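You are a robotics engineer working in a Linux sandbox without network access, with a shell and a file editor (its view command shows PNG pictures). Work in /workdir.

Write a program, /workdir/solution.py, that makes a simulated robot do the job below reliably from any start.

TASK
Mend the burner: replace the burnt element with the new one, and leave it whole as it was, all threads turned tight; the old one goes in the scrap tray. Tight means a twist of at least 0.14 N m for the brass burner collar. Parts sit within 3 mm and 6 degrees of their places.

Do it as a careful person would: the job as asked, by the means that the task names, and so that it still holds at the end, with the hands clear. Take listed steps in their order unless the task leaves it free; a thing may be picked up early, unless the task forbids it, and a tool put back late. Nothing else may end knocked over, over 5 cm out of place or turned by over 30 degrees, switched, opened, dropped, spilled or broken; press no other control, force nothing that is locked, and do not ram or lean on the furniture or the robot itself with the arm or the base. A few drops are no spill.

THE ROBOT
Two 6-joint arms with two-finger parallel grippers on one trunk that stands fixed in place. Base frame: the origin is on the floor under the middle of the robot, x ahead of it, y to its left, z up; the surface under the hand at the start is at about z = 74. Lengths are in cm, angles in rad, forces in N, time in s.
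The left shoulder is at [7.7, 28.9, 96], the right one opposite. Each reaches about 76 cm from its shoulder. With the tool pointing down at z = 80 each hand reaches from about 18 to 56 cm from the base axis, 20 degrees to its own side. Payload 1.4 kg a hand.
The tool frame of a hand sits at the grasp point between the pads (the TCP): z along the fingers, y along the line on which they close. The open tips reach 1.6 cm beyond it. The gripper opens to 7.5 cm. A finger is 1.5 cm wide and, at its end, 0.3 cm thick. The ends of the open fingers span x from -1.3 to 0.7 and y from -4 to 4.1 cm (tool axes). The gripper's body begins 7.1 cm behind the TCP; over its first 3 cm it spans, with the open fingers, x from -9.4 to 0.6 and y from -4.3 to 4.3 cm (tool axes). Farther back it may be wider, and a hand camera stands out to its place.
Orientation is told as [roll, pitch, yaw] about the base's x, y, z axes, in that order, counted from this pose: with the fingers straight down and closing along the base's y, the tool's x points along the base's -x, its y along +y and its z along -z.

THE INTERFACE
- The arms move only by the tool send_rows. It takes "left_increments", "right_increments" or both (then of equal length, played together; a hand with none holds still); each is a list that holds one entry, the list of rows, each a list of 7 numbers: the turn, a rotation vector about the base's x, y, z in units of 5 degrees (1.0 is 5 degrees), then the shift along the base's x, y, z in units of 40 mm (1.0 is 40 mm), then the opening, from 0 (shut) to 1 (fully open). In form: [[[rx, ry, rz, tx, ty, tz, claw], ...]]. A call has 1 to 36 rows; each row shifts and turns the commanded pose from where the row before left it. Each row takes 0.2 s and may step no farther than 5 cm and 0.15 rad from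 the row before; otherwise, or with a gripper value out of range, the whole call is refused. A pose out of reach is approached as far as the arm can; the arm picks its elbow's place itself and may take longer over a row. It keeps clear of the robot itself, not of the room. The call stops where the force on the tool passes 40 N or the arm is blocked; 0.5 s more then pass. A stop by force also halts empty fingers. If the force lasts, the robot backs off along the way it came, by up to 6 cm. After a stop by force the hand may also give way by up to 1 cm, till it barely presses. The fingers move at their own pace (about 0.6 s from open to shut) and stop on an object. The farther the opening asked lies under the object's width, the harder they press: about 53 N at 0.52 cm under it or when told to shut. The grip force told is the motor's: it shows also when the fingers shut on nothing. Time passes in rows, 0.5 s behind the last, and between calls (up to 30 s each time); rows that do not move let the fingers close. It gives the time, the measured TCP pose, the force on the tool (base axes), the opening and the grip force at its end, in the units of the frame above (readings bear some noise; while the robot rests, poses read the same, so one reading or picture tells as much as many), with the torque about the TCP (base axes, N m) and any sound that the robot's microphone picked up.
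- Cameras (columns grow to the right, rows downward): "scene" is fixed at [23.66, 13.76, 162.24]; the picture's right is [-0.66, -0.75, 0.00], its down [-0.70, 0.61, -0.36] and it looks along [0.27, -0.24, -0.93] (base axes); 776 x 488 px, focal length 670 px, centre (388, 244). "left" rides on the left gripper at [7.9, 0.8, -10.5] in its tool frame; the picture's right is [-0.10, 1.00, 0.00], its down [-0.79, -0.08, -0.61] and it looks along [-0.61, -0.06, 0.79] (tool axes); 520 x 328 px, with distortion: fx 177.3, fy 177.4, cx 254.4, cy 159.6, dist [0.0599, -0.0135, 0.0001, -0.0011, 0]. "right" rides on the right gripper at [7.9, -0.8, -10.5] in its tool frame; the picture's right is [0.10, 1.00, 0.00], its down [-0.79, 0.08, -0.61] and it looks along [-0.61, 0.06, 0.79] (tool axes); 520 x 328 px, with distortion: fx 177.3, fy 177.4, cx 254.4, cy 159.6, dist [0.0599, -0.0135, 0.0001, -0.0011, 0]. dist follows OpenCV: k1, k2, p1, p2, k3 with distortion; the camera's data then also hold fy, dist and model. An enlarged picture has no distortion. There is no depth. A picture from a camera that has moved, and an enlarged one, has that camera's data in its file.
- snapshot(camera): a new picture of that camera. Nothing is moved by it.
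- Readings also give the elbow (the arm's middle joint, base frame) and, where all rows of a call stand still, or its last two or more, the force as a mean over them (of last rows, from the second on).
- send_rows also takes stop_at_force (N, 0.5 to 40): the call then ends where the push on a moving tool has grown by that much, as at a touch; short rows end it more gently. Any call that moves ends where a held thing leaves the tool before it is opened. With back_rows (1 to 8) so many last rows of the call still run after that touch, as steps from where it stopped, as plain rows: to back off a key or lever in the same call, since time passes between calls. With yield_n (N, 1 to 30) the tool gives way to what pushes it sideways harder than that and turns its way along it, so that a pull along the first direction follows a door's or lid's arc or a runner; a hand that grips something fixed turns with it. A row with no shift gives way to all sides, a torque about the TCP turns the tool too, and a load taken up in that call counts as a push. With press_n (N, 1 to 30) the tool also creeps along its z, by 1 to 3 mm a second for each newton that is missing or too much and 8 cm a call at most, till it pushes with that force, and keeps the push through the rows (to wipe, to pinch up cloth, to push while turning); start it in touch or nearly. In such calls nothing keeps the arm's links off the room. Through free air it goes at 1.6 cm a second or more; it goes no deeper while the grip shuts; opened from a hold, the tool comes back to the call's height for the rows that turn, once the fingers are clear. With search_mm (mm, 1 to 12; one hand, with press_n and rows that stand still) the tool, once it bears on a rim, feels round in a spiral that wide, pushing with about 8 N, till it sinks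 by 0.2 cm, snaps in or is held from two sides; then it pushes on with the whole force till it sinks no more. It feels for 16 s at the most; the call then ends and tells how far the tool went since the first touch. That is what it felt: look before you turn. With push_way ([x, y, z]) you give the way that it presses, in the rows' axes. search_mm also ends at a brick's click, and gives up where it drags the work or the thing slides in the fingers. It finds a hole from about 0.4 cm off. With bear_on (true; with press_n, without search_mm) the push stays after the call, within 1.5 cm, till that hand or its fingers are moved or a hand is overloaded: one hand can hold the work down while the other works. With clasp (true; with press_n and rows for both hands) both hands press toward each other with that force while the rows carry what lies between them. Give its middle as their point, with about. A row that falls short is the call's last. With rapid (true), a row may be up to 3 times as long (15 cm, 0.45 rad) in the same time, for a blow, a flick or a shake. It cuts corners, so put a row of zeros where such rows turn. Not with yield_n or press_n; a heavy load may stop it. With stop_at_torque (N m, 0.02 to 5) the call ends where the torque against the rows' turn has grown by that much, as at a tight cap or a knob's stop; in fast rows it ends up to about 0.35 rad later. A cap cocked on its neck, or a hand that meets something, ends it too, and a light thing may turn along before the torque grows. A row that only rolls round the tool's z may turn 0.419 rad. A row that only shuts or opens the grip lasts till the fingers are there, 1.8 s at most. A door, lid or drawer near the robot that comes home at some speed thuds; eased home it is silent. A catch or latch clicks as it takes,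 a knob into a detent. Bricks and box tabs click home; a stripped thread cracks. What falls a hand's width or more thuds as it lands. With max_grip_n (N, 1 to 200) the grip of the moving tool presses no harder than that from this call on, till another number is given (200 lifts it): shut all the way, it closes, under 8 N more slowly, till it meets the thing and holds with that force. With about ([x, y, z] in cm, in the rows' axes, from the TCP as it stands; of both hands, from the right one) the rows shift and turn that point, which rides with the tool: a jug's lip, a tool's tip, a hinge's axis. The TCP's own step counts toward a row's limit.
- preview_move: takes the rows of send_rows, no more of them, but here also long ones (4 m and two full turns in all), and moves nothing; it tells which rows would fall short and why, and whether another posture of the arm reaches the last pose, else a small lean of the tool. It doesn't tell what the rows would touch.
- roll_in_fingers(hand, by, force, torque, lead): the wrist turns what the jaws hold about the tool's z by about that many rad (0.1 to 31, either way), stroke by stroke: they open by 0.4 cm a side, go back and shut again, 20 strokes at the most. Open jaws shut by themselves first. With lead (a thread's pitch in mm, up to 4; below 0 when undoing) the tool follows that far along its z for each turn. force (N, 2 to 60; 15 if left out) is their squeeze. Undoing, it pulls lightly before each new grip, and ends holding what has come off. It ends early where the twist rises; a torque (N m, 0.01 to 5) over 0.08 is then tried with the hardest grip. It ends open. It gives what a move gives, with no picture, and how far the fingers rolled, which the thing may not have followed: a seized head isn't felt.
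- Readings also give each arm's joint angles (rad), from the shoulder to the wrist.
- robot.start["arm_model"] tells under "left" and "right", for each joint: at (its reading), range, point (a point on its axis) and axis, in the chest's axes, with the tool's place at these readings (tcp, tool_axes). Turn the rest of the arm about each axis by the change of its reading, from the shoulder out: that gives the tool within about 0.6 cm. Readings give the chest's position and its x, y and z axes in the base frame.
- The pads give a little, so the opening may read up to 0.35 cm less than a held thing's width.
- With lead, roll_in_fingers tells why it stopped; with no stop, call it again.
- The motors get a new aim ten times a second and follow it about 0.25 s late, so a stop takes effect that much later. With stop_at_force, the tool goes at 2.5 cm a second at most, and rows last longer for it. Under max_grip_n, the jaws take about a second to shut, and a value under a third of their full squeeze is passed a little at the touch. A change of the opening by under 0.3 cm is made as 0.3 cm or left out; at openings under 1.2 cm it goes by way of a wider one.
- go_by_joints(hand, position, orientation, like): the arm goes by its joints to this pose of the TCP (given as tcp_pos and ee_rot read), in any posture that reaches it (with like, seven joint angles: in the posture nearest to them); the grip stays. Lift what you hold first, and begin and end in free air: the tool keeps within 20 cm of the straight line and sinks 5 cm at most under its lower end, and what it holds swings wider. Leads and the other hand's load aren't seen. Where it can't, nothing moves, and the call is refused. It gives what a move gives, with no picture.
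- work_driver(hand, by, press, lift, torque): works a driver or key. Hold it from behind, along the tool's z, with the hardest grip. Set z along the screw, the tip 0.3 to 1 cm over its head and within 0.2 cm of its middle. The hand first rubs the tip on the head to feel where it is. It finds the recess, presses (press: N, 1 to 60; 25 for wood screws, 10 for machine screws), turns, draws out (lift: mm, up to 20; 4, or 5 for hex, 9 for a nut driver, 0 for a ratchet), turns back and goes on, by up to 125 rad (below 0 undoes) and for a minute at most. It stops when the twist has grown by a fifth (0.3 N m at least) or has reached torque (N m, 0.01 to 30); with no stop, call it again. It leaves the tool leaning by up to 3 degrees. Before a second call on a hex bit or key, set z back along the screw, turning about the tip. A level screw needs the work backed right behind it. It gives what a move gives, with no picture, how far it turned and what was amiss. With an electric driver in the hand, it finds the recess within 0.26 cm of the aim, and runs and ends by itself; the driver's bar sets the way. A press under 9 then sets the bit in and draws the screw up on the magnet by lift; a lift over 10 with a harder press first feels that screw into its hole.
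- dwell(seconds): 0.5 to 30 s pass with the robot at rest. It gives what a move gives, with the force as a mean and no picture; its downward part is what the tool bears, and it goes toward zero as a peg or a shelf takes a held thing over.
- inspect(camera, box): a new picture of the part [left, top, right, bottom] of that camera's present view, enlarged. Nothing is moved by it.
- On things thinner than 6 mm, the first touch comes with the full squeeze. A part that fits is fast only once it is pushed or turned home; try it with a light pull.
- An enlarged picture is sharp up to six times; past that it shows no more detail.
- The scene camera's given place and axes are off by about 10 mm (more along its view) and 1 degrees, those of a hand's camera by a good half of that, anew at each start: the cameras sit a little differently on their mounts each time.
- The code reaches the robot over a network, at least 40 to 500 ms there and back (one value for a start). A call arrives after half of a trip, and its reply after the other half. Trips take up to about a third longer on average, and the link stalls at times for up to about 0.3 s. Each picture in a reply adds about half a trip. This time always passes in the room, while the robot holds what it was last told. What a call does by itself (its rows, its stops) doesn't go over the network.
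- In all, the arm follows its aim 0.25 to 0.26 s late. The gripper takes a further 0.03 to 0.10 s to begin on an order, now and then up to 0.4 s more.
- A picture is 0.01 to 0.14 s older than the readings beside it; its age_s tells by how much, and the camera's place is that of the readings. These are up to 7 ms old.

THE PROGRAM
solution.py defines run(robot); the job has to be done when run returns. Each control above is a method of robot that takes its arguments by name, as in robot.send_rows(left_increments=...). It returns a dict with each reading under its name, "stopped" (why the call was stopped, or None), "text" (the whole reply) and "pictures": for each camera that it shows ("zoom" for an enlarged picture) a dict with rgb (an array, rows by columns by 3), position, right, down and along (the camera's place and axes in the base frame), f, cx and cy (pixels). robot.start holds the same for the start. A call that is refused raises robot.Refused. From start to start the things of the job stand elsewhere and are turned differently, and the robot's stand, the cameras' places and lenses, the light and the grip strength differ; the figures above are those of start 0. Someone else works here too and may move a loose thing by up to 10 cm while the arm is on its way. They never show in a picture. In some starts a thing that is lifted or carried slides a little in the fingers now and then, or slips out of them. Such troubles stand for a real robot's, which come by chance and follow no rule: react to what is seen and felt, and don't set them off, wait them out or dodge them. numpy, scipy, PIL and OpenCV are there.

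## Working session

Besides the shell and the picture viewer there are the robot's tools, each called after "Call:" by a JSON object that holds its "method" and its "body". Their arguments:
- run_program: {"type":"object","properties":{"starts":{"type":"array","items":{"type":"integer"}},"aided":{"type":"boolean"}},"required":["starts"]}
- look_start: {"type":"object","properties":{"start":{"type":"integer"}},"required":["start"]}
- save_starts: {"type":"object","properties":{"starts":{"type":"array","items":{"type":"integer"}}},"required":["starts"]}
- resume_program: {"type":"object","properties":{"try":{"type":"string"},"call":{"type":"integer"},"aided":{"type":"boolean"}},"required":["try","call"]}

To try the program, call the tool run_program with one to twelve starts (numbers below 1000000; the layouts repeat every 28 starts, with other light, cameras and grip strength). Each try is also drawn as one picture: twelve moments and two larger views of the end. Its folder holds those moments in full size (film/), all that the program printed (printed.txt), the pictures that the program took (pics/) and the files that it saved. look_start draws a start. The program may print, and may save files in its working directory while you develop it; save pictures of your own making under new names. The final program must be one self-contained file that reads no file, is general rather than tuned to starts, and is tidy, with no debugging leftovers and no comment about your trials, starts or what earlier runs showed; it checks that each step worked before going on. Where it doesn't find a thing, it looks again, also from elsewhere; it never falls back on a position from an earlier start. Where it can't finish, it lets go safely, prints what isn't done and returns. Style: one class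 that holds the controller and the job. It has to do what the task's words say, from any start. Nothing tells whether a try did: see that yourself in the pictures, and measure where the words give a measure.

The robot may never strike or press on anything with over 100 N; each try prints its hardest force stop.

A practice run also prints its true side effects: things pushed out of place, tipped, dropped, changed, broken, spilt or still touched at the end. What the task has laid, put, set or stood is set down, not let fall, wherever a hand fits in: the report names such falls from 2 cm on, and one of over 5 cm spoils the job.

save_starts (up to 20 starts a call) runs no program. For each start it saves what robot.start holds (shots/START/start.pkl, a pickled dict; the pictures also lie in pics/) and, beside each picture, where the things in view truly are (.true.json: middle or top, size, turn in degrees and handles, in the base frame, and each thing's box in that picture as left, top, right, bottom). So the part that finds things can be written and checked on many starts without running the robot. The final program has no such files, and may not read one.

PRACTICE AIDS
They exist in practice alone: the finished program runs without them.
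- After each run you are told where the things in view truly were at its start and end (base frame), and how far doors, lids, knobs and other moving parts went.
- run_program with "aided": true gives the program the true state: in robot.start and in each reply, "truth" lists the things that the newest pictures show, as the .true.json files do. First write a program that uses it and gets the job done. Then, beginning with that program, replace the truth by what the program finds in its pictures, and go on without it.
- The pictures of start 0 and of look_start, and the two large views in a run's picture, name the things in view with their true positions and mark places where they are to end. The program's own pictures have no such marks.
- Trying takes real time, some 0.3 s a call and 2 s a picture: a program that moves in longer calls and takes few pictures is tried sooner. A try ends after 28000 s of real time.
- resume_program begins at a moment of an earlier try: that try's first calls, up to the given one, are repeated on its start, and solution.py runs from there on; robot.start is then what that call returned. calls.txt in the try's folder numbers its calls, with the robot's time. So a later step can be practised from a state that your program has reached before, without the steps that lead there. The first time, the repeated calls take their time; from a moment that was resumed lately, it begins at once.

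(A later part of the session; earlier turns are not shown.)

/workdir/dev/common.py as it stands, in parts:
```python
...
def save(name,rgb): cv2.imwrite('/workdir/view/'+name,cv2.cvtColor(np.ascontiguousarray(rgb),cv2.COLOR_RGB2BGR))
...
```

Call:
{"method": "run_program", "body": {"starts": [141,142,143,144]}}

```text
start 141: the program ran to its end; ended at 700 s after 446 calls; force stops 0; side effects: none; picture: runs/052_start141/film.png
truly, at the start (base frame, cm): incense burner middle [47.4, -7.8, 77.1], turned -116.0 degrees; new element middle [50.8, -38.4, 75.2], turned -29.0 degrees; pierced copper dome middle [47.4, -7.8, 86.5], turned -116.0 degrees; brass burner collar middle [47.4, -7.8, 81.7], turned -116.0 degrees; scrap tray top [37.3, 8.0, 74.4], turned -90.0 degrees; scrap tray middle [37.3, 8.0, 75.1], turned -90.0 degrees; spares block middle [37.3, -36.5, 74.8], turned -90.0 degrees; kohl pencil box middle [45.3, 27.5, 74.8], turned -93.0 degrees; pink mailer right inner wall middle [33.1, 35.1, 74.1], turned to 0.0 degrees (shut 90.0, open 0.0); pink mailer right wall top middle [33.1, 38.5, 74.1], turned to 0.0 degrees (shut 90.0, open 0.0); leaflet middle [68.3, -11.8, 87.3], turned -92.0 degrees; nose pin box middle [52.5, 30.0, 74.9], turned -86.0 degrees; pink mailer right outer wall middle [33.1, 42.0, 74.1], turned to -0.0 degrees (shut 90.0, open 0.0); pink mailer right front ear middle [24.4, 43.0, 74.1], turned to -0.0 degrees (shut 90.0, open 0.0)
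truly, at the end (base frame, cm): incense burner middle [47.5, -8.0, 77.1], turned -115.0 degrees; new element middle [47.5, -8.1, 80.4], turned 64.0 degrees; pierced copper dome middle [47.6, -8.0, 86.5], turned -114.0 degrees; brass burner collar middle [47.5, -8.0, 81.7], turned 106.0 degrees; burnt element middle [37.9, 8.7, 75.6], turned -106.0 degrees; scrap tray top [37.3, 8.0, 74.4], turned -90.0 degrees; spares block middle [37.3, -36.5, 74.8], turned -90.0 degrees; pink mailer right inner wall middle [33.1, 35.1, 74.1], turned to 0.0 degrees (shut 90.0, open 0.0); pink mailer right wall top middle [33.1, 38.5, 74.1], turned to 0.0 degrees (shut 90.0, open 0.0); pink mailer right outer wall middle [33.1, 42.0, 74.1], turned to -0.0 degrees (shut 90.0, open 0.0); pink mailer right front ear middle [24.4, 43.0, 74.1], turned to -0.0 degrees (shut 90.0, open 0.0); pink mailer right back ear middle [41.7, 43.0, 74.1], turned to 0.0 degrees (shut 90.0, open 0.0); kohl pencil box middle [45.3, 27.5, 74.8], turned -93.0 degrees; nose pin box middle [52.5, 30.0, 74.9], turned -86.0 degrees; pink mailer middle [33.1, 55.0, 74.1], turned -90.0 degrees; pink mailer right lid wing middle [50.6, 44.0, 74.1], turned to 0.0 degrees (shut 90.0, open 0.0)
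truly, parts that move: pink mailer right inner wall turns from 90 (shut) to 0 (open) degrees: 0 at the start, 0 to 0 on the way, 0 at the end; pink mailer right wall top turns from 90 (shut) to 0 (open) degrees: 0 at the start, 0 to 0 on the way, 0 at the end; pink mailer right outer wall turns from 90 (shut) to 0 (open) degrees: -0 at the start, -0 to -0 on the way, -0 at the end; pink mailer right front ear turns from 90 (shut) to 0 (open) degrees: -0 at the start, -0 to -0 on the way, -0 at the end; pink mailer right back ear turns from 90 (shut) to 0 (open) degrees: 0 at the start, 0 to 0 on the way, 0 at the end; pink mailer right lid wing turns from 90 (shut) to 0 (open) degrees: 0 at the start, 0 to 0 on the way, 0 at the end; pink mailer front wall turns from 90 (shut) to 0 (open) degrees: 0 at the start, 0 to 0 on the way, 0 at the end
Trying again: the collar is not where it was.
The burner is mended. Its collar bore a twist of 0.38 N m.

start 142: the program ran to its end; ended at 754 s after 444 calls; force stops 0; side effects: none; picture: runs/052_start142/film.png
truly, at the start (base frame, cm): incense burner middle [42.6, -12.0, 77.1], turned -82.0 degrees; new element middle [54.0, -21.4, 75.2], turned -139.0 degrees; pierced copper dome middle [42.6, -12.0, 86.5], turned -82.0 degrees; brass burner collar middle [42.6, -12.0, 81.7], turned -82.0 degrees; scrap tray top [42.3, 13.0, 74.4], turned -90.0 degrees; scrap tray middle [42.3, 13.0, 75.1], turned -90.0 degrees; spares block middle [42.3, -31.5, 74.8], turned -90.0 degrees; kohl pencil box middle [50.3, 32.5, 74.8], turned -93.0 degrees; pink mailer right inner wall middle [38.1, 40.1, 74.1], turned to 0.0 degrees (shut 90.0, open 0.0)
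truly, at the end (base frame, cm): incense burner middle [42.6, -12.1, 77.1], turned -82.0 degrees; pierced copper dome middle [42.7, -12.0, 86.5], turned -80.0 degrees; brass burner collar middle [42.6, -12.1, 81.7], turned 168.0 degrees; burnt element middle [43.0, 13.5, 75.6], turned -75.0 degrees; scrap tray top [42.3, 13.0, 74.4], turned -90.0 degrees; pink mailer right inner wall middle [38.1, 40.1, 74.1], turned to 0.0 degrees (shut 90.0, open 0.0); spares block middle [42.3, -31.5, 74.8], turned -90.0 degrees; pink mailer right wall top middle [38.1, 43.5, 74.1], turned to 0.0 degrees (shut 90.0, open 0.0); pink mailer right front ear middle [29.4, 48.0, 74.1], turned to -0.0 degrees (shut 90.0, open 0.0); pink mailer right outer wall middle [38.1, 47.0, 74.1], turned to -0.0 degrees (shut 90.0, open 0.0); kohl pencil box middle [50.3, 32.5, 74.8], turned -93.0 degrees; pink mailer right back ear middle [46.7, 48.0, 74.1], turned to 0.0 degrees (shut 90.0, open 0.0); red stone bangle middle [30.3, -58.7, 74.6], turned 90.0 degrees; scrap tray middle [42.3, 13.0, 75.1], turned -90.0 degrees; gold stone bangle middle [39.0, -58.7, 74.8], turned 90.0 degrees; nose pin box middle [57.5, 35.0, 74.9], turned -86.0 degrees
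truly, parts that move: pink mailer right inner wall turns from 90 (shut) to 0 (open) degrees: 0 at the start, 0 to 0 on the way, 0 at the end; pink mailer right wall top turns from 90 (shut) to 0 (open) degrees: 0 at the start, 0 to 0 on the way, 0 at the end; pink mailer right front ear turns from 90 (shut) to 0 (open) degrees: -0 at the start, -0 to -0 on the way, -0 at the end; pink mailer right outer wall turns from 90 (shut) to 0 (open) degrees: -0 at the start, -0 to -0 on the way, -0 at the end; pink mailer right back ear turns from 90 (shut) to 0 (open) degrees: 0 at the start, 0 to 0 on the way, 0 at the end; pink mailer front wall turns from 90 (shut) to 0 (open) degrees: 0 at the start, 0 to 0 on the way, 0 at the end; pink mailer right lid wing turns from 90 (shut) to 0 (open) degrees: 0 at the start, 0 to 0 on the way, 0 at the end
Trying again: the dome slipped out of the fingers.
Trying again: the new element is not where it was.
The burner is mended. Its collar bore a twist of 0.47 N m.

start 143: the program ran to its end; ended at 774 s after 521 calls; force stops 0; side effects: none; picture: runs/052_start143/film.png
truly, at the start (base frame, cm): incense burner middle [41.1, -12.5, 77.1], turned -110.0 degrees; new element middle [31.1, -42.3, 75.2], turned -107.0 degrees; pierced copper dome middle [41.1, -12.5, 86.5], turned -110.0 degrees; brass burner collar middle [41.1, -12.5, 81.7], turned -110.0 degrees; scrap tray top [37.3, 8.0, 74.4], turned -90.0 degrees; scrap tray middle [37.3, 8.0, 75.1], turned -90.0 degrees; spares block middle [37.3, -36.5, 74.8], turned -90.0 degrees; kohl pencil box middle [45.3, 27.5, 74.8], turned -93.0 degrees; leaflet middle [60.7, -27.6, 87.3], turned -88.0 degrees; pink mailer right inner wall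 middle [33.1, 35.1, 74.1], turned to 0.0 degrees (shut 90.0, open 0.0); pink mailer right wall top middle [33.1, 38.5, 74.1], turned to 0.0 degrees (shut 90.0, open 0.0)
truly, at the end (base frame, cm): incense burner middle [41.1, -12.5, 77.1], turned -110.0 degrees; new element middle [41.1, -12.5, 80.4], turned 69.0 degrees; pierced copper dome middle [41.1, -12.5, 86.5], turned -144.0 degrees; brass burner collar middle [41.1, -12.5, 81.7], turned 150.0 degrees; burnt element middle [38.2, 8.6, 75.6], turned -106.0 degrees; scrap tray top [37.3, 8.0, 74.4], turned -90.0 degrees; spares block middle [37.3, -36.5, 74.8], turned -90.0 degrees; pink mailer right inner wall middle [33.1, 35.1, 74.1], turned to 0.0 degrees (shut 90.0, open 0.0); pink mailer right wall top middle [33.1, 38.5, 74.1], turned to 0.0 degrees (shut 90.0, open 0.0); pink mailer right outer wall middle [33.1, 42.0, 74.1], turned to -0.0 degrees (shut 90.0, open 0.0); pink mailer right front ear middle [24.4, 43.0, 74.1], turned to -0.0 degrees (shut 90.0, open 0.0); pink mailer right back ear middle [41.8, 43.0, 74.1], turned to 0.0 degrees (shut 90.0, open 0.0); kohl pencil box middle [45.3, 27.5, 74.8], turned -93.0 degrees; leaflet middle [60.7, -27.6, 87.3], turned -88.0 degrees; nose pin box middle [52.5, 30.0, 74.9], turned -86.0 degrees; pink mailer middle [33.1, 55.0, 74.1], turned -90.0 degrees
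truly, parts that move: pink mailer right inner wall turns from 90 (shut) to 0 (open) degrees: 0 at the start, 0 to 0 on the way, 0 at the end; pink mailer right wall top turns from 90 (shut) to 0 (open) degrees: 0 at the start, 0 to 0 on the way, 0 at the end; pink mailer right outer wall turns from 90 (shut) to 0 (open) degrees: -0 at the start, -0 to -0 on the way, -0 at the end; pink mailer right front ear turns from 90 (shut) to 0 (open) degrees: -0 at the start, -0 to -0 on the way, -0 at the end; pink mailer right back ear turns from 90 (shut) to 0 (open) degrees: 0 at the start, 0 to 0 on the way, 0 at the end; pink mailer right lid wing turns from 90 (shut) to 0 (open) degrees: 0 at the start, 0 to 0 on the way, 0 at the end; pink mailer front wall turns from 90 (shut) to 0 (open) degrees: 0 at the start, 0 to 0 on the way, 0 at the end; pink mailer back wall turns from 90 (shut) to 0 (open) degrees: -0 at the start, -0 to -0 on the way, -0 at the end
Trying again: the dome is not where it was.
The burner is mended. Its collar bore a twist of 0.46 N m.

start 144: the program ran to its end; ended at 735 s after 419 calls; force stops 0; side effects: none; picture: runs/052_start144/film.png
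truly, at the start (base frame, cm): incense burner middle [44.6, -11.1, 77.1], turned -87.0 degrees; new element middle [59.0, -18.0, 75.2], turned 89.0 degrees; pierced copper dome middle [44.6, -11.1, 86.5], turned -87.0 degrees; brass burner collar middle [44.6, -11.1, 81.7], turned -87.0 degrees; scrap tray top [47.3, 8.0, 74.4], turned -90.0 degrees; spares block middle [47.3, -36.5, 74.8], turned -90.0 degrees; scrap tray middle [47.3, 8.0, 75.1], turned -90.0 degrees; pink mailer right inner wall middle [43.1, 35.1, 74.1], turned to 0.0 degrees (shut 90.0, open 0.0); kohl pencil box middle [55.3, 27.5, 74.8], turned -93.0 degrees; pink mailer right wall top middle [43.1, 38.5, 74.1], turned to 0.0 degrees (shut 90.0, open 0.0)
truly, at the end (base frame, cm): incense burner middle [44.6, -11.0, 77.1], turned -88.0 degrees; pierced copper dome middle [44.6, -11.0, 86.5], turned -87.0 degrees; brass burner collar middle [44.6, -11.0, 81.7], turned 171.0 degrees; burnt element middle [48.1, 8.6, 75.6], turned -75.0 degrees; scrap tray top [47.3, 8.0, 74.4], turned -90.0 degrees; pink mailer right front ear middle [34.4, 43.0, 74.1], turned to -0.0 degrees (shut 90.0, open 0.0); pink mailer right inner wall middle [43.1, 35.1, 74.1], turned to 0.0 degrees (shut 90.0, open 0.0); pink mailer right wall top middle [43.1, 38.5, 74.1], turned to 0.0 degrees (shut 90.0, open 0.0); pink mailer right outer wall middle [43.1, 42.0, 74.1], turned to -0.0 degrees (shut 90.0, open 0.0); spares block middle [47.3, -36.5, 74.8], turned -90.0 degrees; pink mailer front wall middle [34.3, 55.0, 74.1], turned to 0.0 degrees (shut 90.0, open 0.0); pink mailer right back ear middle [51.8, 43.0, 74.1], turned to 0.0 degrees (shut 90.0, open 0.0); kohl pencil box middle [55.3, 27.5,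 74.8], turned -93.0 degrees; pink mailer middle [43.1, 55.0, 74.1], turned -90.0 degrees; red stone bangle middle [35.3, -63.7, 74.6], turned 90.0 degrees; pink mailer back wall middle [51.9, 55.0, 74.1], turned to -0.0 degrees (shut 90.0, open 0.0)
truly, parts that move: pink mailer right inner wall turns from 90 (shut) to 0 (open) degrees: 0 at the start, 0 to 0 on the way, 0 at the end; pink mailer right wall top turns from 90 (shut) to 0 (open) degrees: 0 at the start, 0 to 0 on the way, 0 at the end; pink mailer right front ear turns from 90 (shut) to 0 (open) degrees: -0 at the start, -0 to -0 on the way, -0 at the end; pink mailer right outer wall turns from 90 (shut) to 0 (open) degrees: -0 at the start, -0 to -0 on the way, -0 at the end; pink mailer front wall turns from 90 (shut) to 0 (open) degrees: 0 at the start, 0 to 0 on the way, 0 at the end; pink mailer right back ear turns from 90 (shut) to 0 (open) degrees: 0 at the start, 0 to 0 on the way, 0 at the end; pink mailer back wall turns from 90 (shut) to 0 (open) degrees: -0 at the start, -0 to -0 on the way, -0 at the end
The burner is mended. Its collar bore a twist of 0.48 N m.
```

```bash
cd /workdir; sed -n 1548,1730p solution.py; sed -n 330,345p runs/051_start130/calls.txt | cut -c1-200
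```

```text
    # ------------------------------------------------------------------------------------------ the thread

    def collar_grip(self, heading, lean, hand=None):
        """The tool's pose on the collar, at a heading counted from the arm's own."""
        foot = apply(self.place["burner"], (0, 0, self.stack["collar"][2, 3]))
        return pose(place=foot) @ grip_on("collar", self.bearing(foot, hand) + heading, lean)

    def reach_for_collar(self, way):
        """Put the best hand round the collar. Gives its lean, and its headings through a stroke in this way."""
        headings, options = 0.13 * np.arange(-12, 13), []
        for hand, lean in product(SIDE, (0.1, 0.25, 0.4, 0.55, 0.7)):
            efforts = self.effort(hand, np.array([self.collar_grip(h, lean, hand) for h in headings]), "collar")
            cost = self.reluctance(hand, self.place["burner"][:3, 3]) + 3 * abs(lean - PARTS["collar"].lean)
            options += [(cost - 0.15 * count + 0.02 * abs(2 * first + count - len(headings))
                         + 0.5 * efforts[first:first + count].max(), hand, lean, first, count)
                        for count in range(6, 20) for first in range(len(headings) - count + 1)]
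        cost, hand, lean, first, count = min(options)
        if np.isinf(cost):
            raise Stuck("no hand can turn the collar")
        headings = headings[first:first + count][::way]
        self.use(hand)
        self.approach("collar", inv(self.where("collar")) @ self.collar_grip(headings[0], lean))
        self.foiled = []
        return lean, headings

    def screwed(self, tool, angle, press):
        """A tool's pose on the collar, turned along the thread and pushed down by press cm."""
        return up(PITCH * angle / (2 * np.pi) - press) @ about(self.place["burner"][:3, 3], (0, 0, angle)) @ tool

    def stroke(self, turn, press, **options):
        """Grip the collar and turn it, pushing down. False if its twist stopped the hand."""
        tool = self.tool()
        self.fingers(0, PARTS["collar"].force)
        angles = np.linspace(0, turn, int(abs(turn) / 0.13) + 2)[1:]
        return self.push(*[self.screwed(tool, angle, press) for angle in angles], pace=2.5, **options)

    def swing_back(self, lean, heading):
        """Stop pushing, open the fingers and take them round to a heading. Gives the collar's height over its seat."""
        self.push(self.tool())
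        self.fingers(7.5)
        turn = difference(self.tool(), self.collar_grip(heading, lean))[2]
        self.move(*[self.collar_grip(heading + left, lean)
                    for left in np.linspace(turn, 0, int(abs(turn) / 0.4) + 2)[1:]])
        self.cov[SLOT["burner"], SLOT["burner"]] += np.diag([0, 0, 0.03, 0.1, 0.1, 0]) ** 2
        self.confirm("burner")
        if not self.observe("collar"):
            raise Mishap("the collar is not seen on the burner")
        for _ in range(3):
            if not alike(self.collar_grip(heading, lean), self.tool(), 0.035, 0.35):
                self.move(self.collar_grip(heading, lean))
        return self.stack["collar"][2, 3] - PARTS["collar"].seat

    def unscrew(self):
        """Turn the collar up its thread till it rises no more, at first holding the burner down by it."""
        lean, headings = self.reach_for_collar(1)
        height, heights, span = self.stack["collar"][2, 3] - PARTS["collar"].seat, [], np.ptp(headings)
        count = int(np.ceil(4 / span))
        for _ in range(int(40 / span)):
            self.thread = "off" if height > THREAD - 0.2 else "on"
            self.stroke(span, 0.8 * (height < 0.05))
            height = self.swing_back(lean, headings[0])
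            heights.append(height)
            if self.thread == "off" and len(heights) > count and height - heights[-1 - count] < 0.07:
                return self.rise(5)
        raise Mishap("the collar does not come up its thread")

    def tighten(self):
        """Screw the collar down till it is on its seat and bears the twist; if it jams, it is put on anew."""
        lean, headings = self.reach_for_collar(-1)
        height, firm = self.stack["collar"][2, 3] - PARTS["collar"].seat, 0
        for _ in range(int(40 / np.ptp(headings))):
            free, self.thread = 2 * np.pi * height / PITCH - 0.9, "on"
            if height < 0.2 and (firm or free < 0.5):
                if self.twist_home(np.ptp(headings)):
                    self.thread = "tight" if self.swing_back(lean, headings.mean()) < 0.2 else "on"
                    return self.rise(5)
            elif firm > 1:
                self.rise(5)
                if height < THREAD - 0.1:
                    self.unscrew()
                return self.take("collar", "burner")
            else:
                ran = self.stroke(-min(free, np.ptp(headings)), 0.5, stop_at_torque=0.1)
                firm = 0 if ran and self.read("moment")[2] < TIGHT else firm + 1
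            height = self.swing_back(lean, headings[0])
        raise Mishap("the collar does not go down its thread")

    def twist_home(self, span):
        """Turn the collar step by step, holding the burner down by it. True once the twist is measured as tight."""
        tool, turn, firm = self.tool(), 0, 0
        self.fingers(0, PARTS["collar"].force)
        while turn < span and firm < 4:
            turn += 0.04 if firm else 0.1
            self.push(self.screwed(tool, -turn, 1 + 0.4 * firm), pace=3)
            twist = self.read("moment")[2]
            firm = firm + 1 if twist > TIGHT / 2 else 0
            if twist > TIGHT + 0.1:
                break
        self.twist = self.call("dwell", seconds=0.5)[f"{self.hand}_moment"][2]
        return self.twist > TIGHT

    # ------------------------------------------------------------------------------------------ the job

    def survey(self):
        """Map the bare table on both sides of the burner."""
        burner = self.place["burner"][:3, 3]
        for side in (-12, 12):
            if self.view(burner + rot([0, 0, self.bearing(burner)]) @ (-4, side, 0)):
                self.map_table()
        self.surveyed = True

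    def back_off(self):
        """Get the hand clear after a mishap."""
        if not self.load and self.claw[self.hand] == 0:
            with suppress(Mishap):
                self.push(self.tool())
            self.fingers(self.read("opening") + 1.7)
        if self.tool()[2, 3] < TABLE_Z + 20:
            self.rise(PARTS[self.load].entry + 2.5 if self.load else 6)

    def to_do(self):
        """What is left of the job, in order: each part that has to be moved, and where to."""
        order = ["new", *(("ring", "dish") if "ring" in self.things() else ["guard"]), "collar", "dome"]
        loose = [] if self.thread == "tight" else ["collar"]
        missing = list(dropwhile(lambda name: self.is_on(name, "burner") and name not in loose, order))
        clearing = [(name, "table") for name in missing[:0:-1]] + [("old", "tray")]
        return [step for step in clearing if not self.is_on(*step)] + [(name, "burner") for name in missing]

    def next_step(self):
        """The method that comes next, with its arguments; None once the job is done."""
        if self.lost:
            return self.find, "burner" if "burner" in self.lost else self.lost[0]
        if not self.surveyed:
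            return self.survey,
        for name, support in self.to_do()[:1]:
            return (self.bring, name, support) if self.load in (None, name) else (self.put, "table")

    def work(self):
        """Take step after step, getting over mishaps, till nothing is left to do."""
        tries, mishaps, shaken = Counter(), Counter(), False
        while step := (self.back_off,) if shaken else self.next_step():
            tries[step] += 1
            if tries[step] > (40 if shaken else 12):
                raise Stuck("a step failed again and again")
            try:
                step[0](*step[1:])
                shaken = False
            except Mishap as mishap:
                print(f"Trying again: {mishap}.")
                shaken = True
                mishaps[self.load] += 1
                if self.load and mishaps[self.load] % 3 == 0:
                    self.regrip.add(self.load)

    def let_go(self):
        """Set down what the hand still holds, and take the hand away."""
        troubles = Mishap, Stuck, self.robot.Refused
        for in_place in (False, False, True, True):
            with suppress(*troubles):
                if self.load and in_place:
                    frame = self.where(self.load)
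                    self.lower(up(TABLE_Z - extent(self.load, frame)[0]) @ frame)
                    self.release("table")
                elif self.load:
                    self.put("table")
        for leave in (self.back_off, self.withdraw):
            with suppress(*troubles):
                leave()

    def mend(self):
        try:
            self.work()
            print(f"The burner is mended. Its collar bore a twist of {self.twist:.2f} N m.")
        except (Stuck, self.robot.Refused) as trouble:
            left = [f"{title(name)} to the {support}" for name, support in self.to_do()]
            left += ["tightening the collar"] * (self.thread != "tight")
            print(f"Giving up: {trouble}. Not done: {'; '.join(left)}.")
        finally:
            self.let_go()


def run(robot):
    Mender(robot).mend()
330 518.7 s inspect
331 521.5 s send_rows
332 521.6 s inspect
333 523.3 s send_rows
334 530.0 s send_rows
335 531.0 s send_rows
336 532.6 s send_rows
337 537.1 s send_rows
338 537.2 s inspect
339 537.4 s inspect
340 539.2 s send_rows
341 545.8 s send_rows
342 546.8 s send_rows
343 549.3 s send_rows
344 553.7 s send_rows
345 553.9 s inspect
```

```bash
cd /workdir; grep -n "^PITCH\|PITCH, \|TIGHT" solution.py | head -4; python - <<'E'
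from PIL import Image, ImageDraw
import glob
ss=[(51,s) for s in range(129,141)]+[(52,s) for s in range(141,145)]
sheet = Image.new("RGB", (1920, 1200))
for i,(r,s) in enumerate(ss):
    im = Image.open(f"runs/0{r}_start{s}/film.png").convert("RGB").crop((640,600,1280,1000)).resize((480,300), Image.LANCZOS)
    ImageDraw.Draw(im).text((4,286), str(s), fill=(255,255,255))
    sheet.paste(im, ((i%4)*480, (i//4)*300))
sheet.save("view/endC.png")
sheet = Image.new("RGB", (1600, 1600))
for i,(r,s) in enumerate(ss):
    f = sorted(glob.glob(f"runs/0{r}_start{s}/pics/*.png")+glob.glob(f"runs/0{r}_start{s}/pics/*.jpg"))[-1]
    im = Image.open(f).convert("RGB"); im.thumbnail((400,400))
    ImageDraw.Draw(im).text((4,4), str(s), fill=(255,255,255))
    sheet.paste(im, ((i%4)*400, (i//4)*400))
sheet.save("view/endD.png")
E
cat runs/05[012]_start*/printed.txt | sed 's/twist of.*//' | sort | uniq -c | sort -rn; cat runs/05[012]_start*/printed.txt | grep -o "0\.[0-9]*" | sort -n | sed -n '1p;$p'; grep -l "Trying" runs/05[012]_start*/printed.txt | wc -l; grep -l "slipped" runs/05[012]_start*/printed.txt | wc -l; md5sum solution.py runs/052_start144/solution.py
```

```text
87:PITCH, THREAD, PIN_OFFSET = 0.25, 0.76, 0.9
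88:TIGHT = 0.3  # N m as the motors reckon it: the twist asked for, with a margin for their friction
1631:                firm = 0 if ran and self.read("moment")[2] < TIGHT else firm + 1
1643:            firm = firm + 1 if twist > TIGHT / 2 else 0
     28 The burner is mended. Its collar bore a 
      4 Trying again: the dome slipped out of the fingers.
      3 Trying again: the fingers do not get round the dome.
      3 Trying again: the dome is not where it was.
      2 Trying again: the guard ring with the dish did not go home.
      2 Trying again: the collar slipped out of the fingers.
      1 Trying again: the new element is not where it was.
      1 Trying again: the guard ring with the dish slipped out of the fingers.
      1 Trying again: the collar is not where it was.
      1 Trying again: the collar caught on the dish's rim.
      1 Trying again: the burnt element is not where it was.
0.33
0.68
12
6
a30dedff7622b1eec7bfba9ec03dfa7e  solution.py
a30dedff7622b1eec7bfba9ec03dfa7e  runs/052_start144/solution.py
```

View /workdir/view/endC.png

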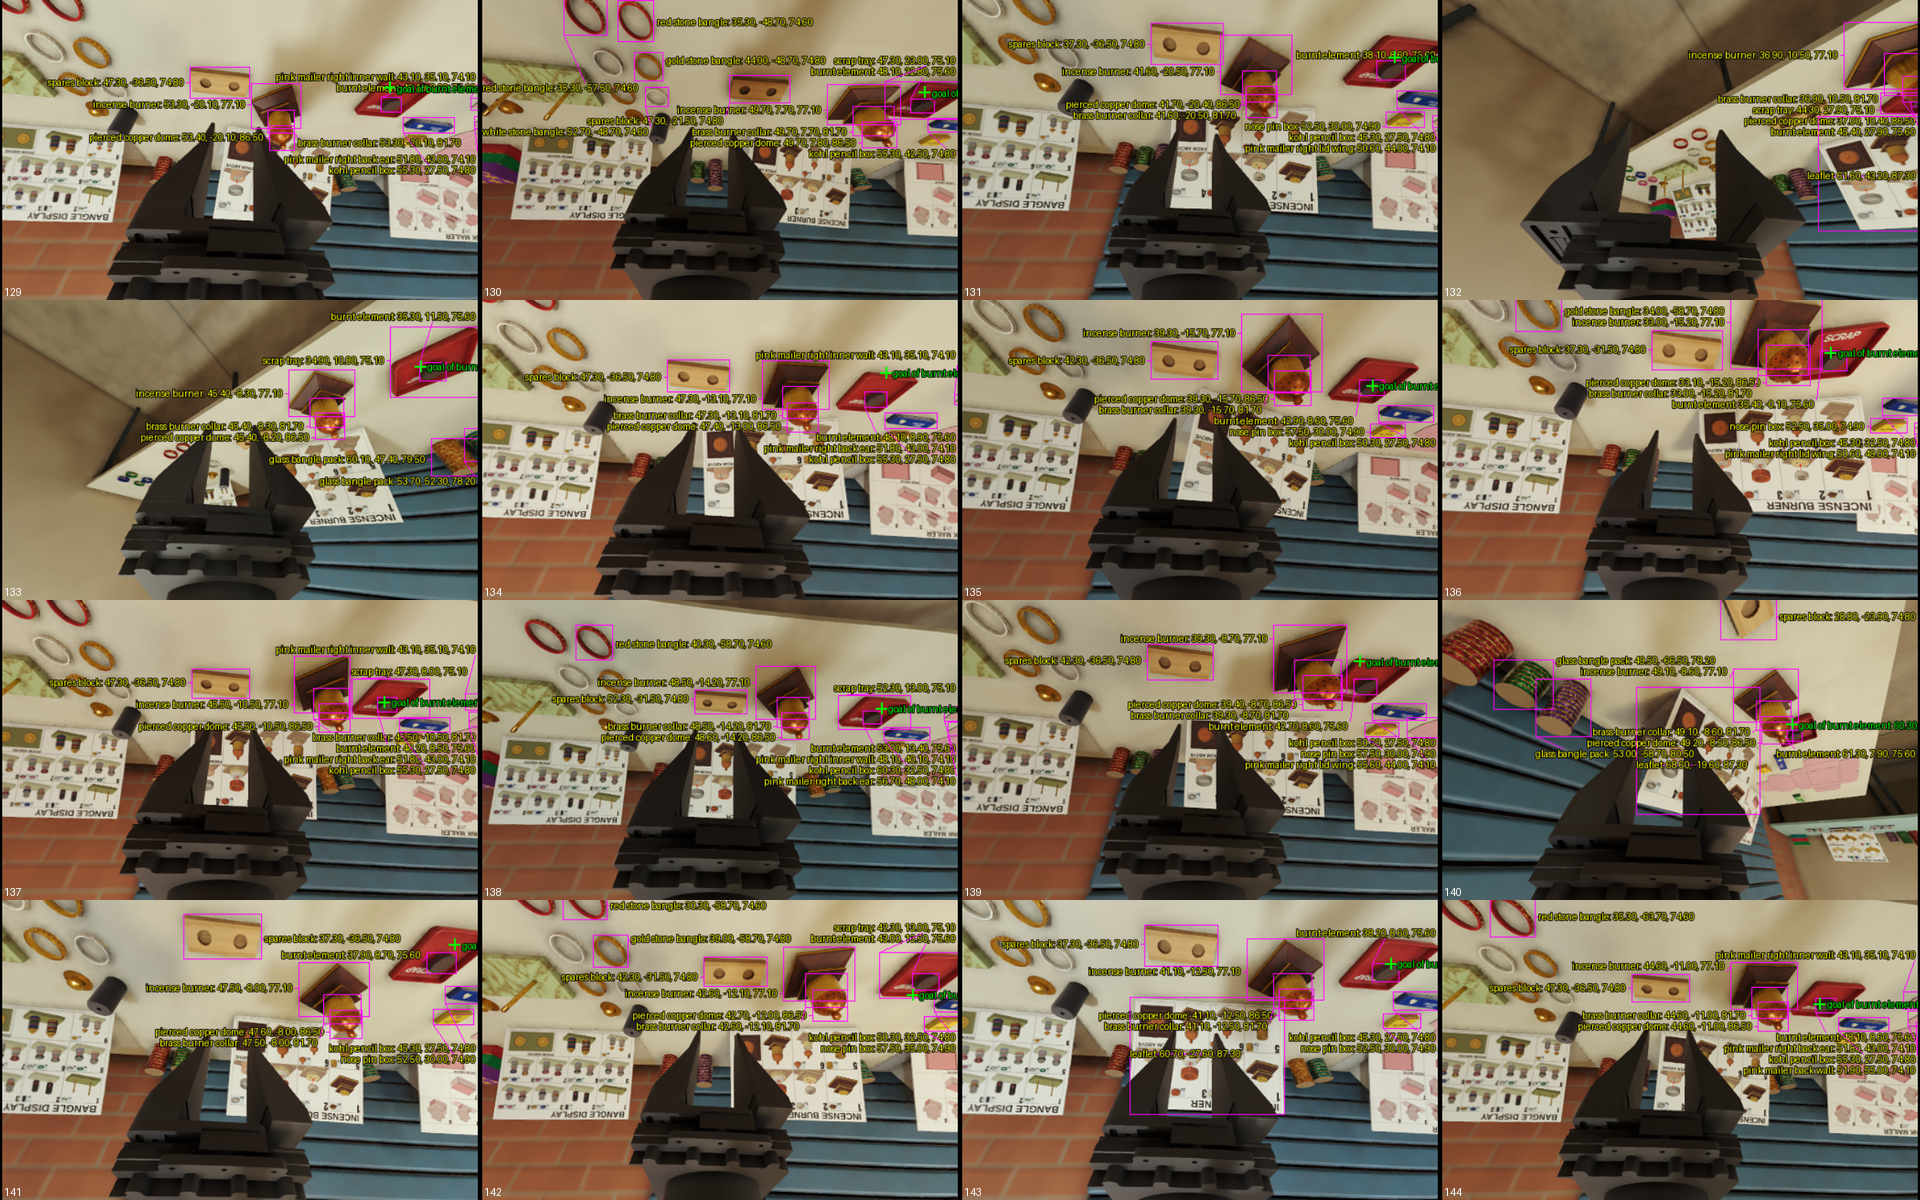

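View /workdir/view/endD.png

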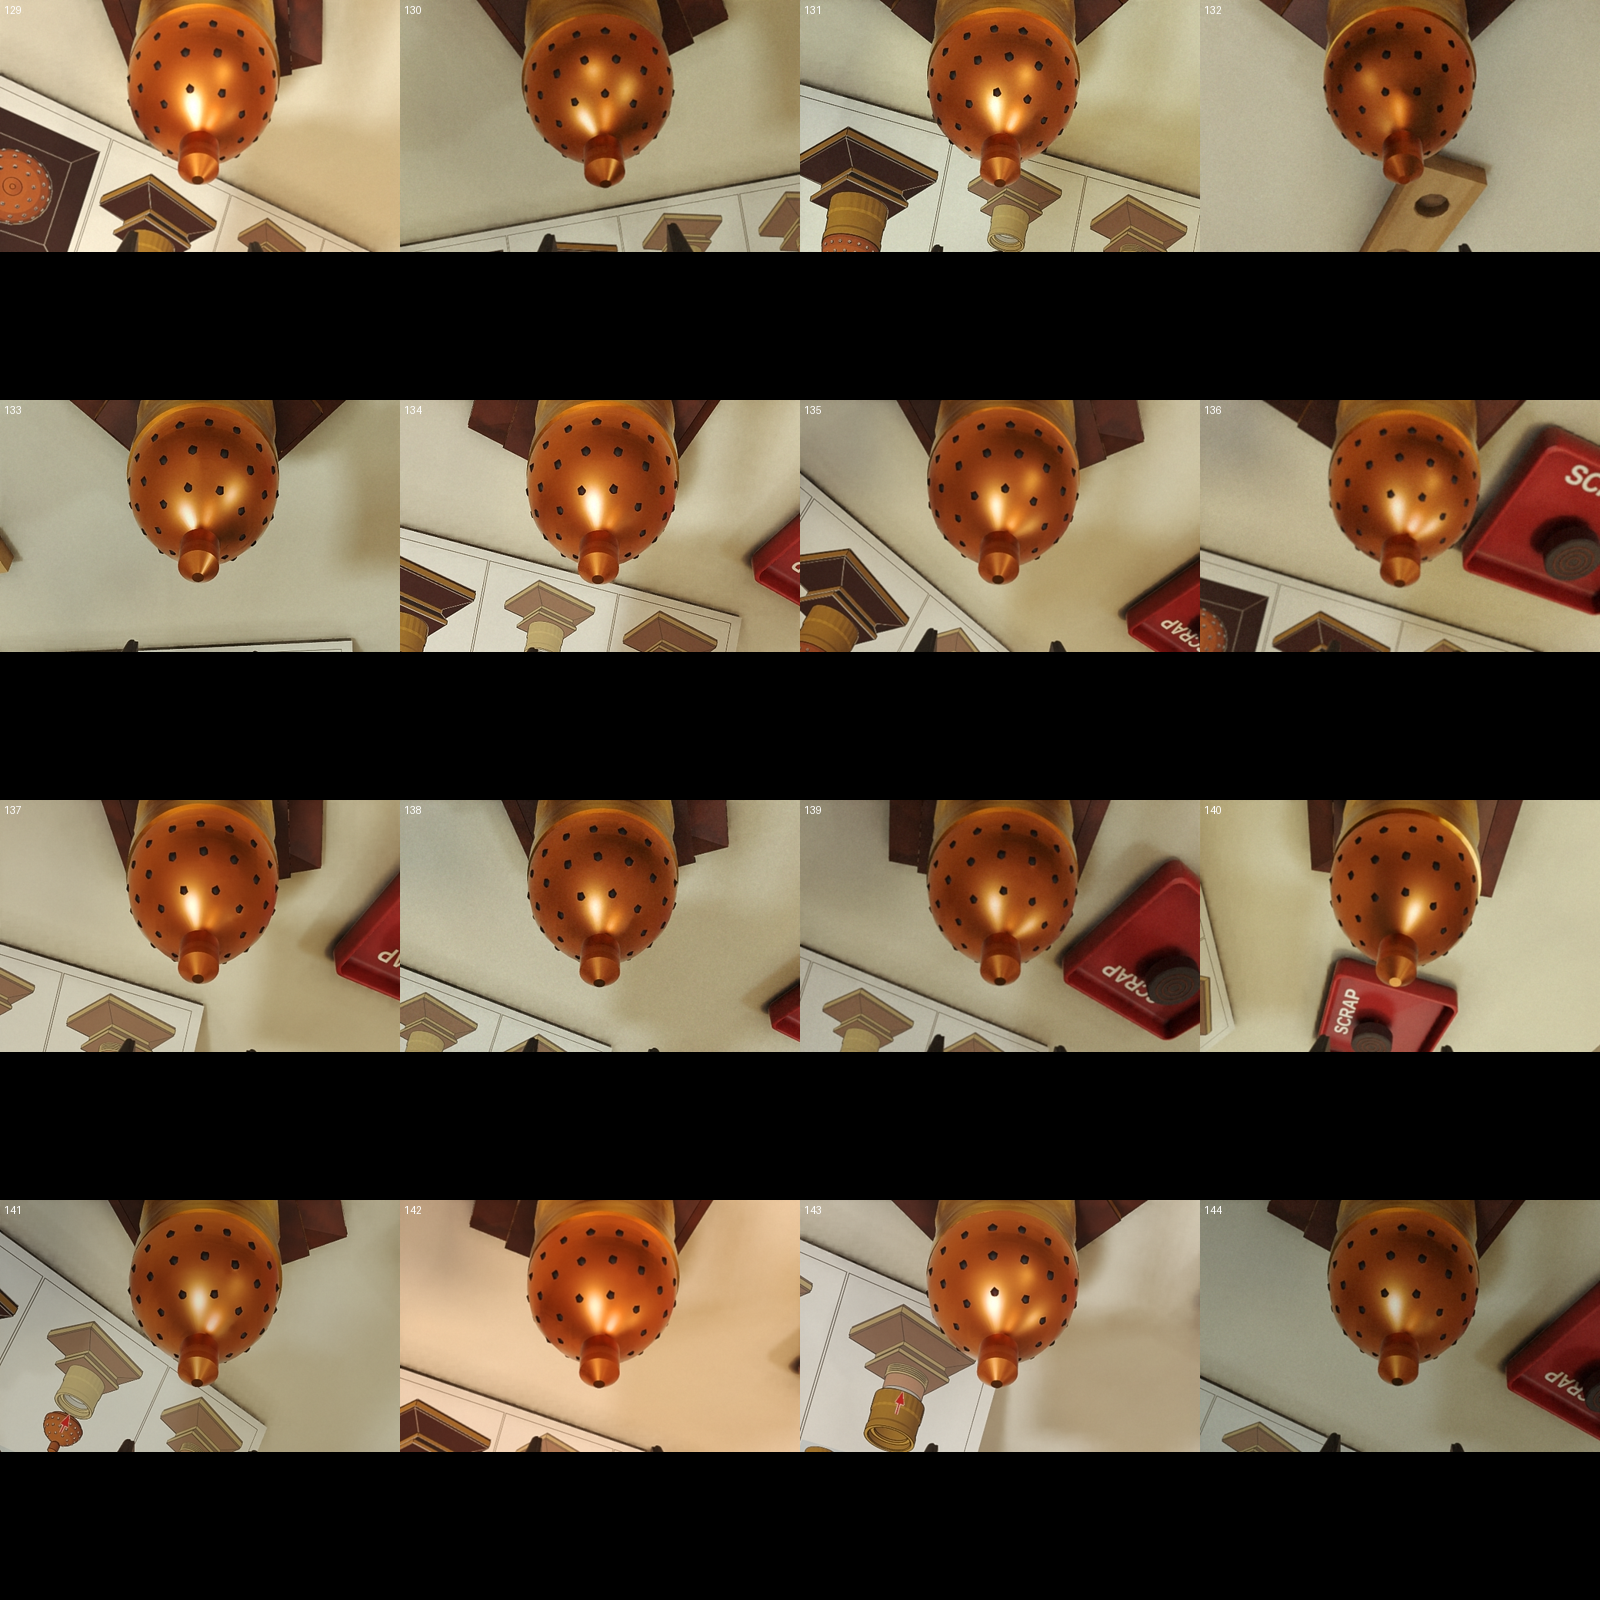

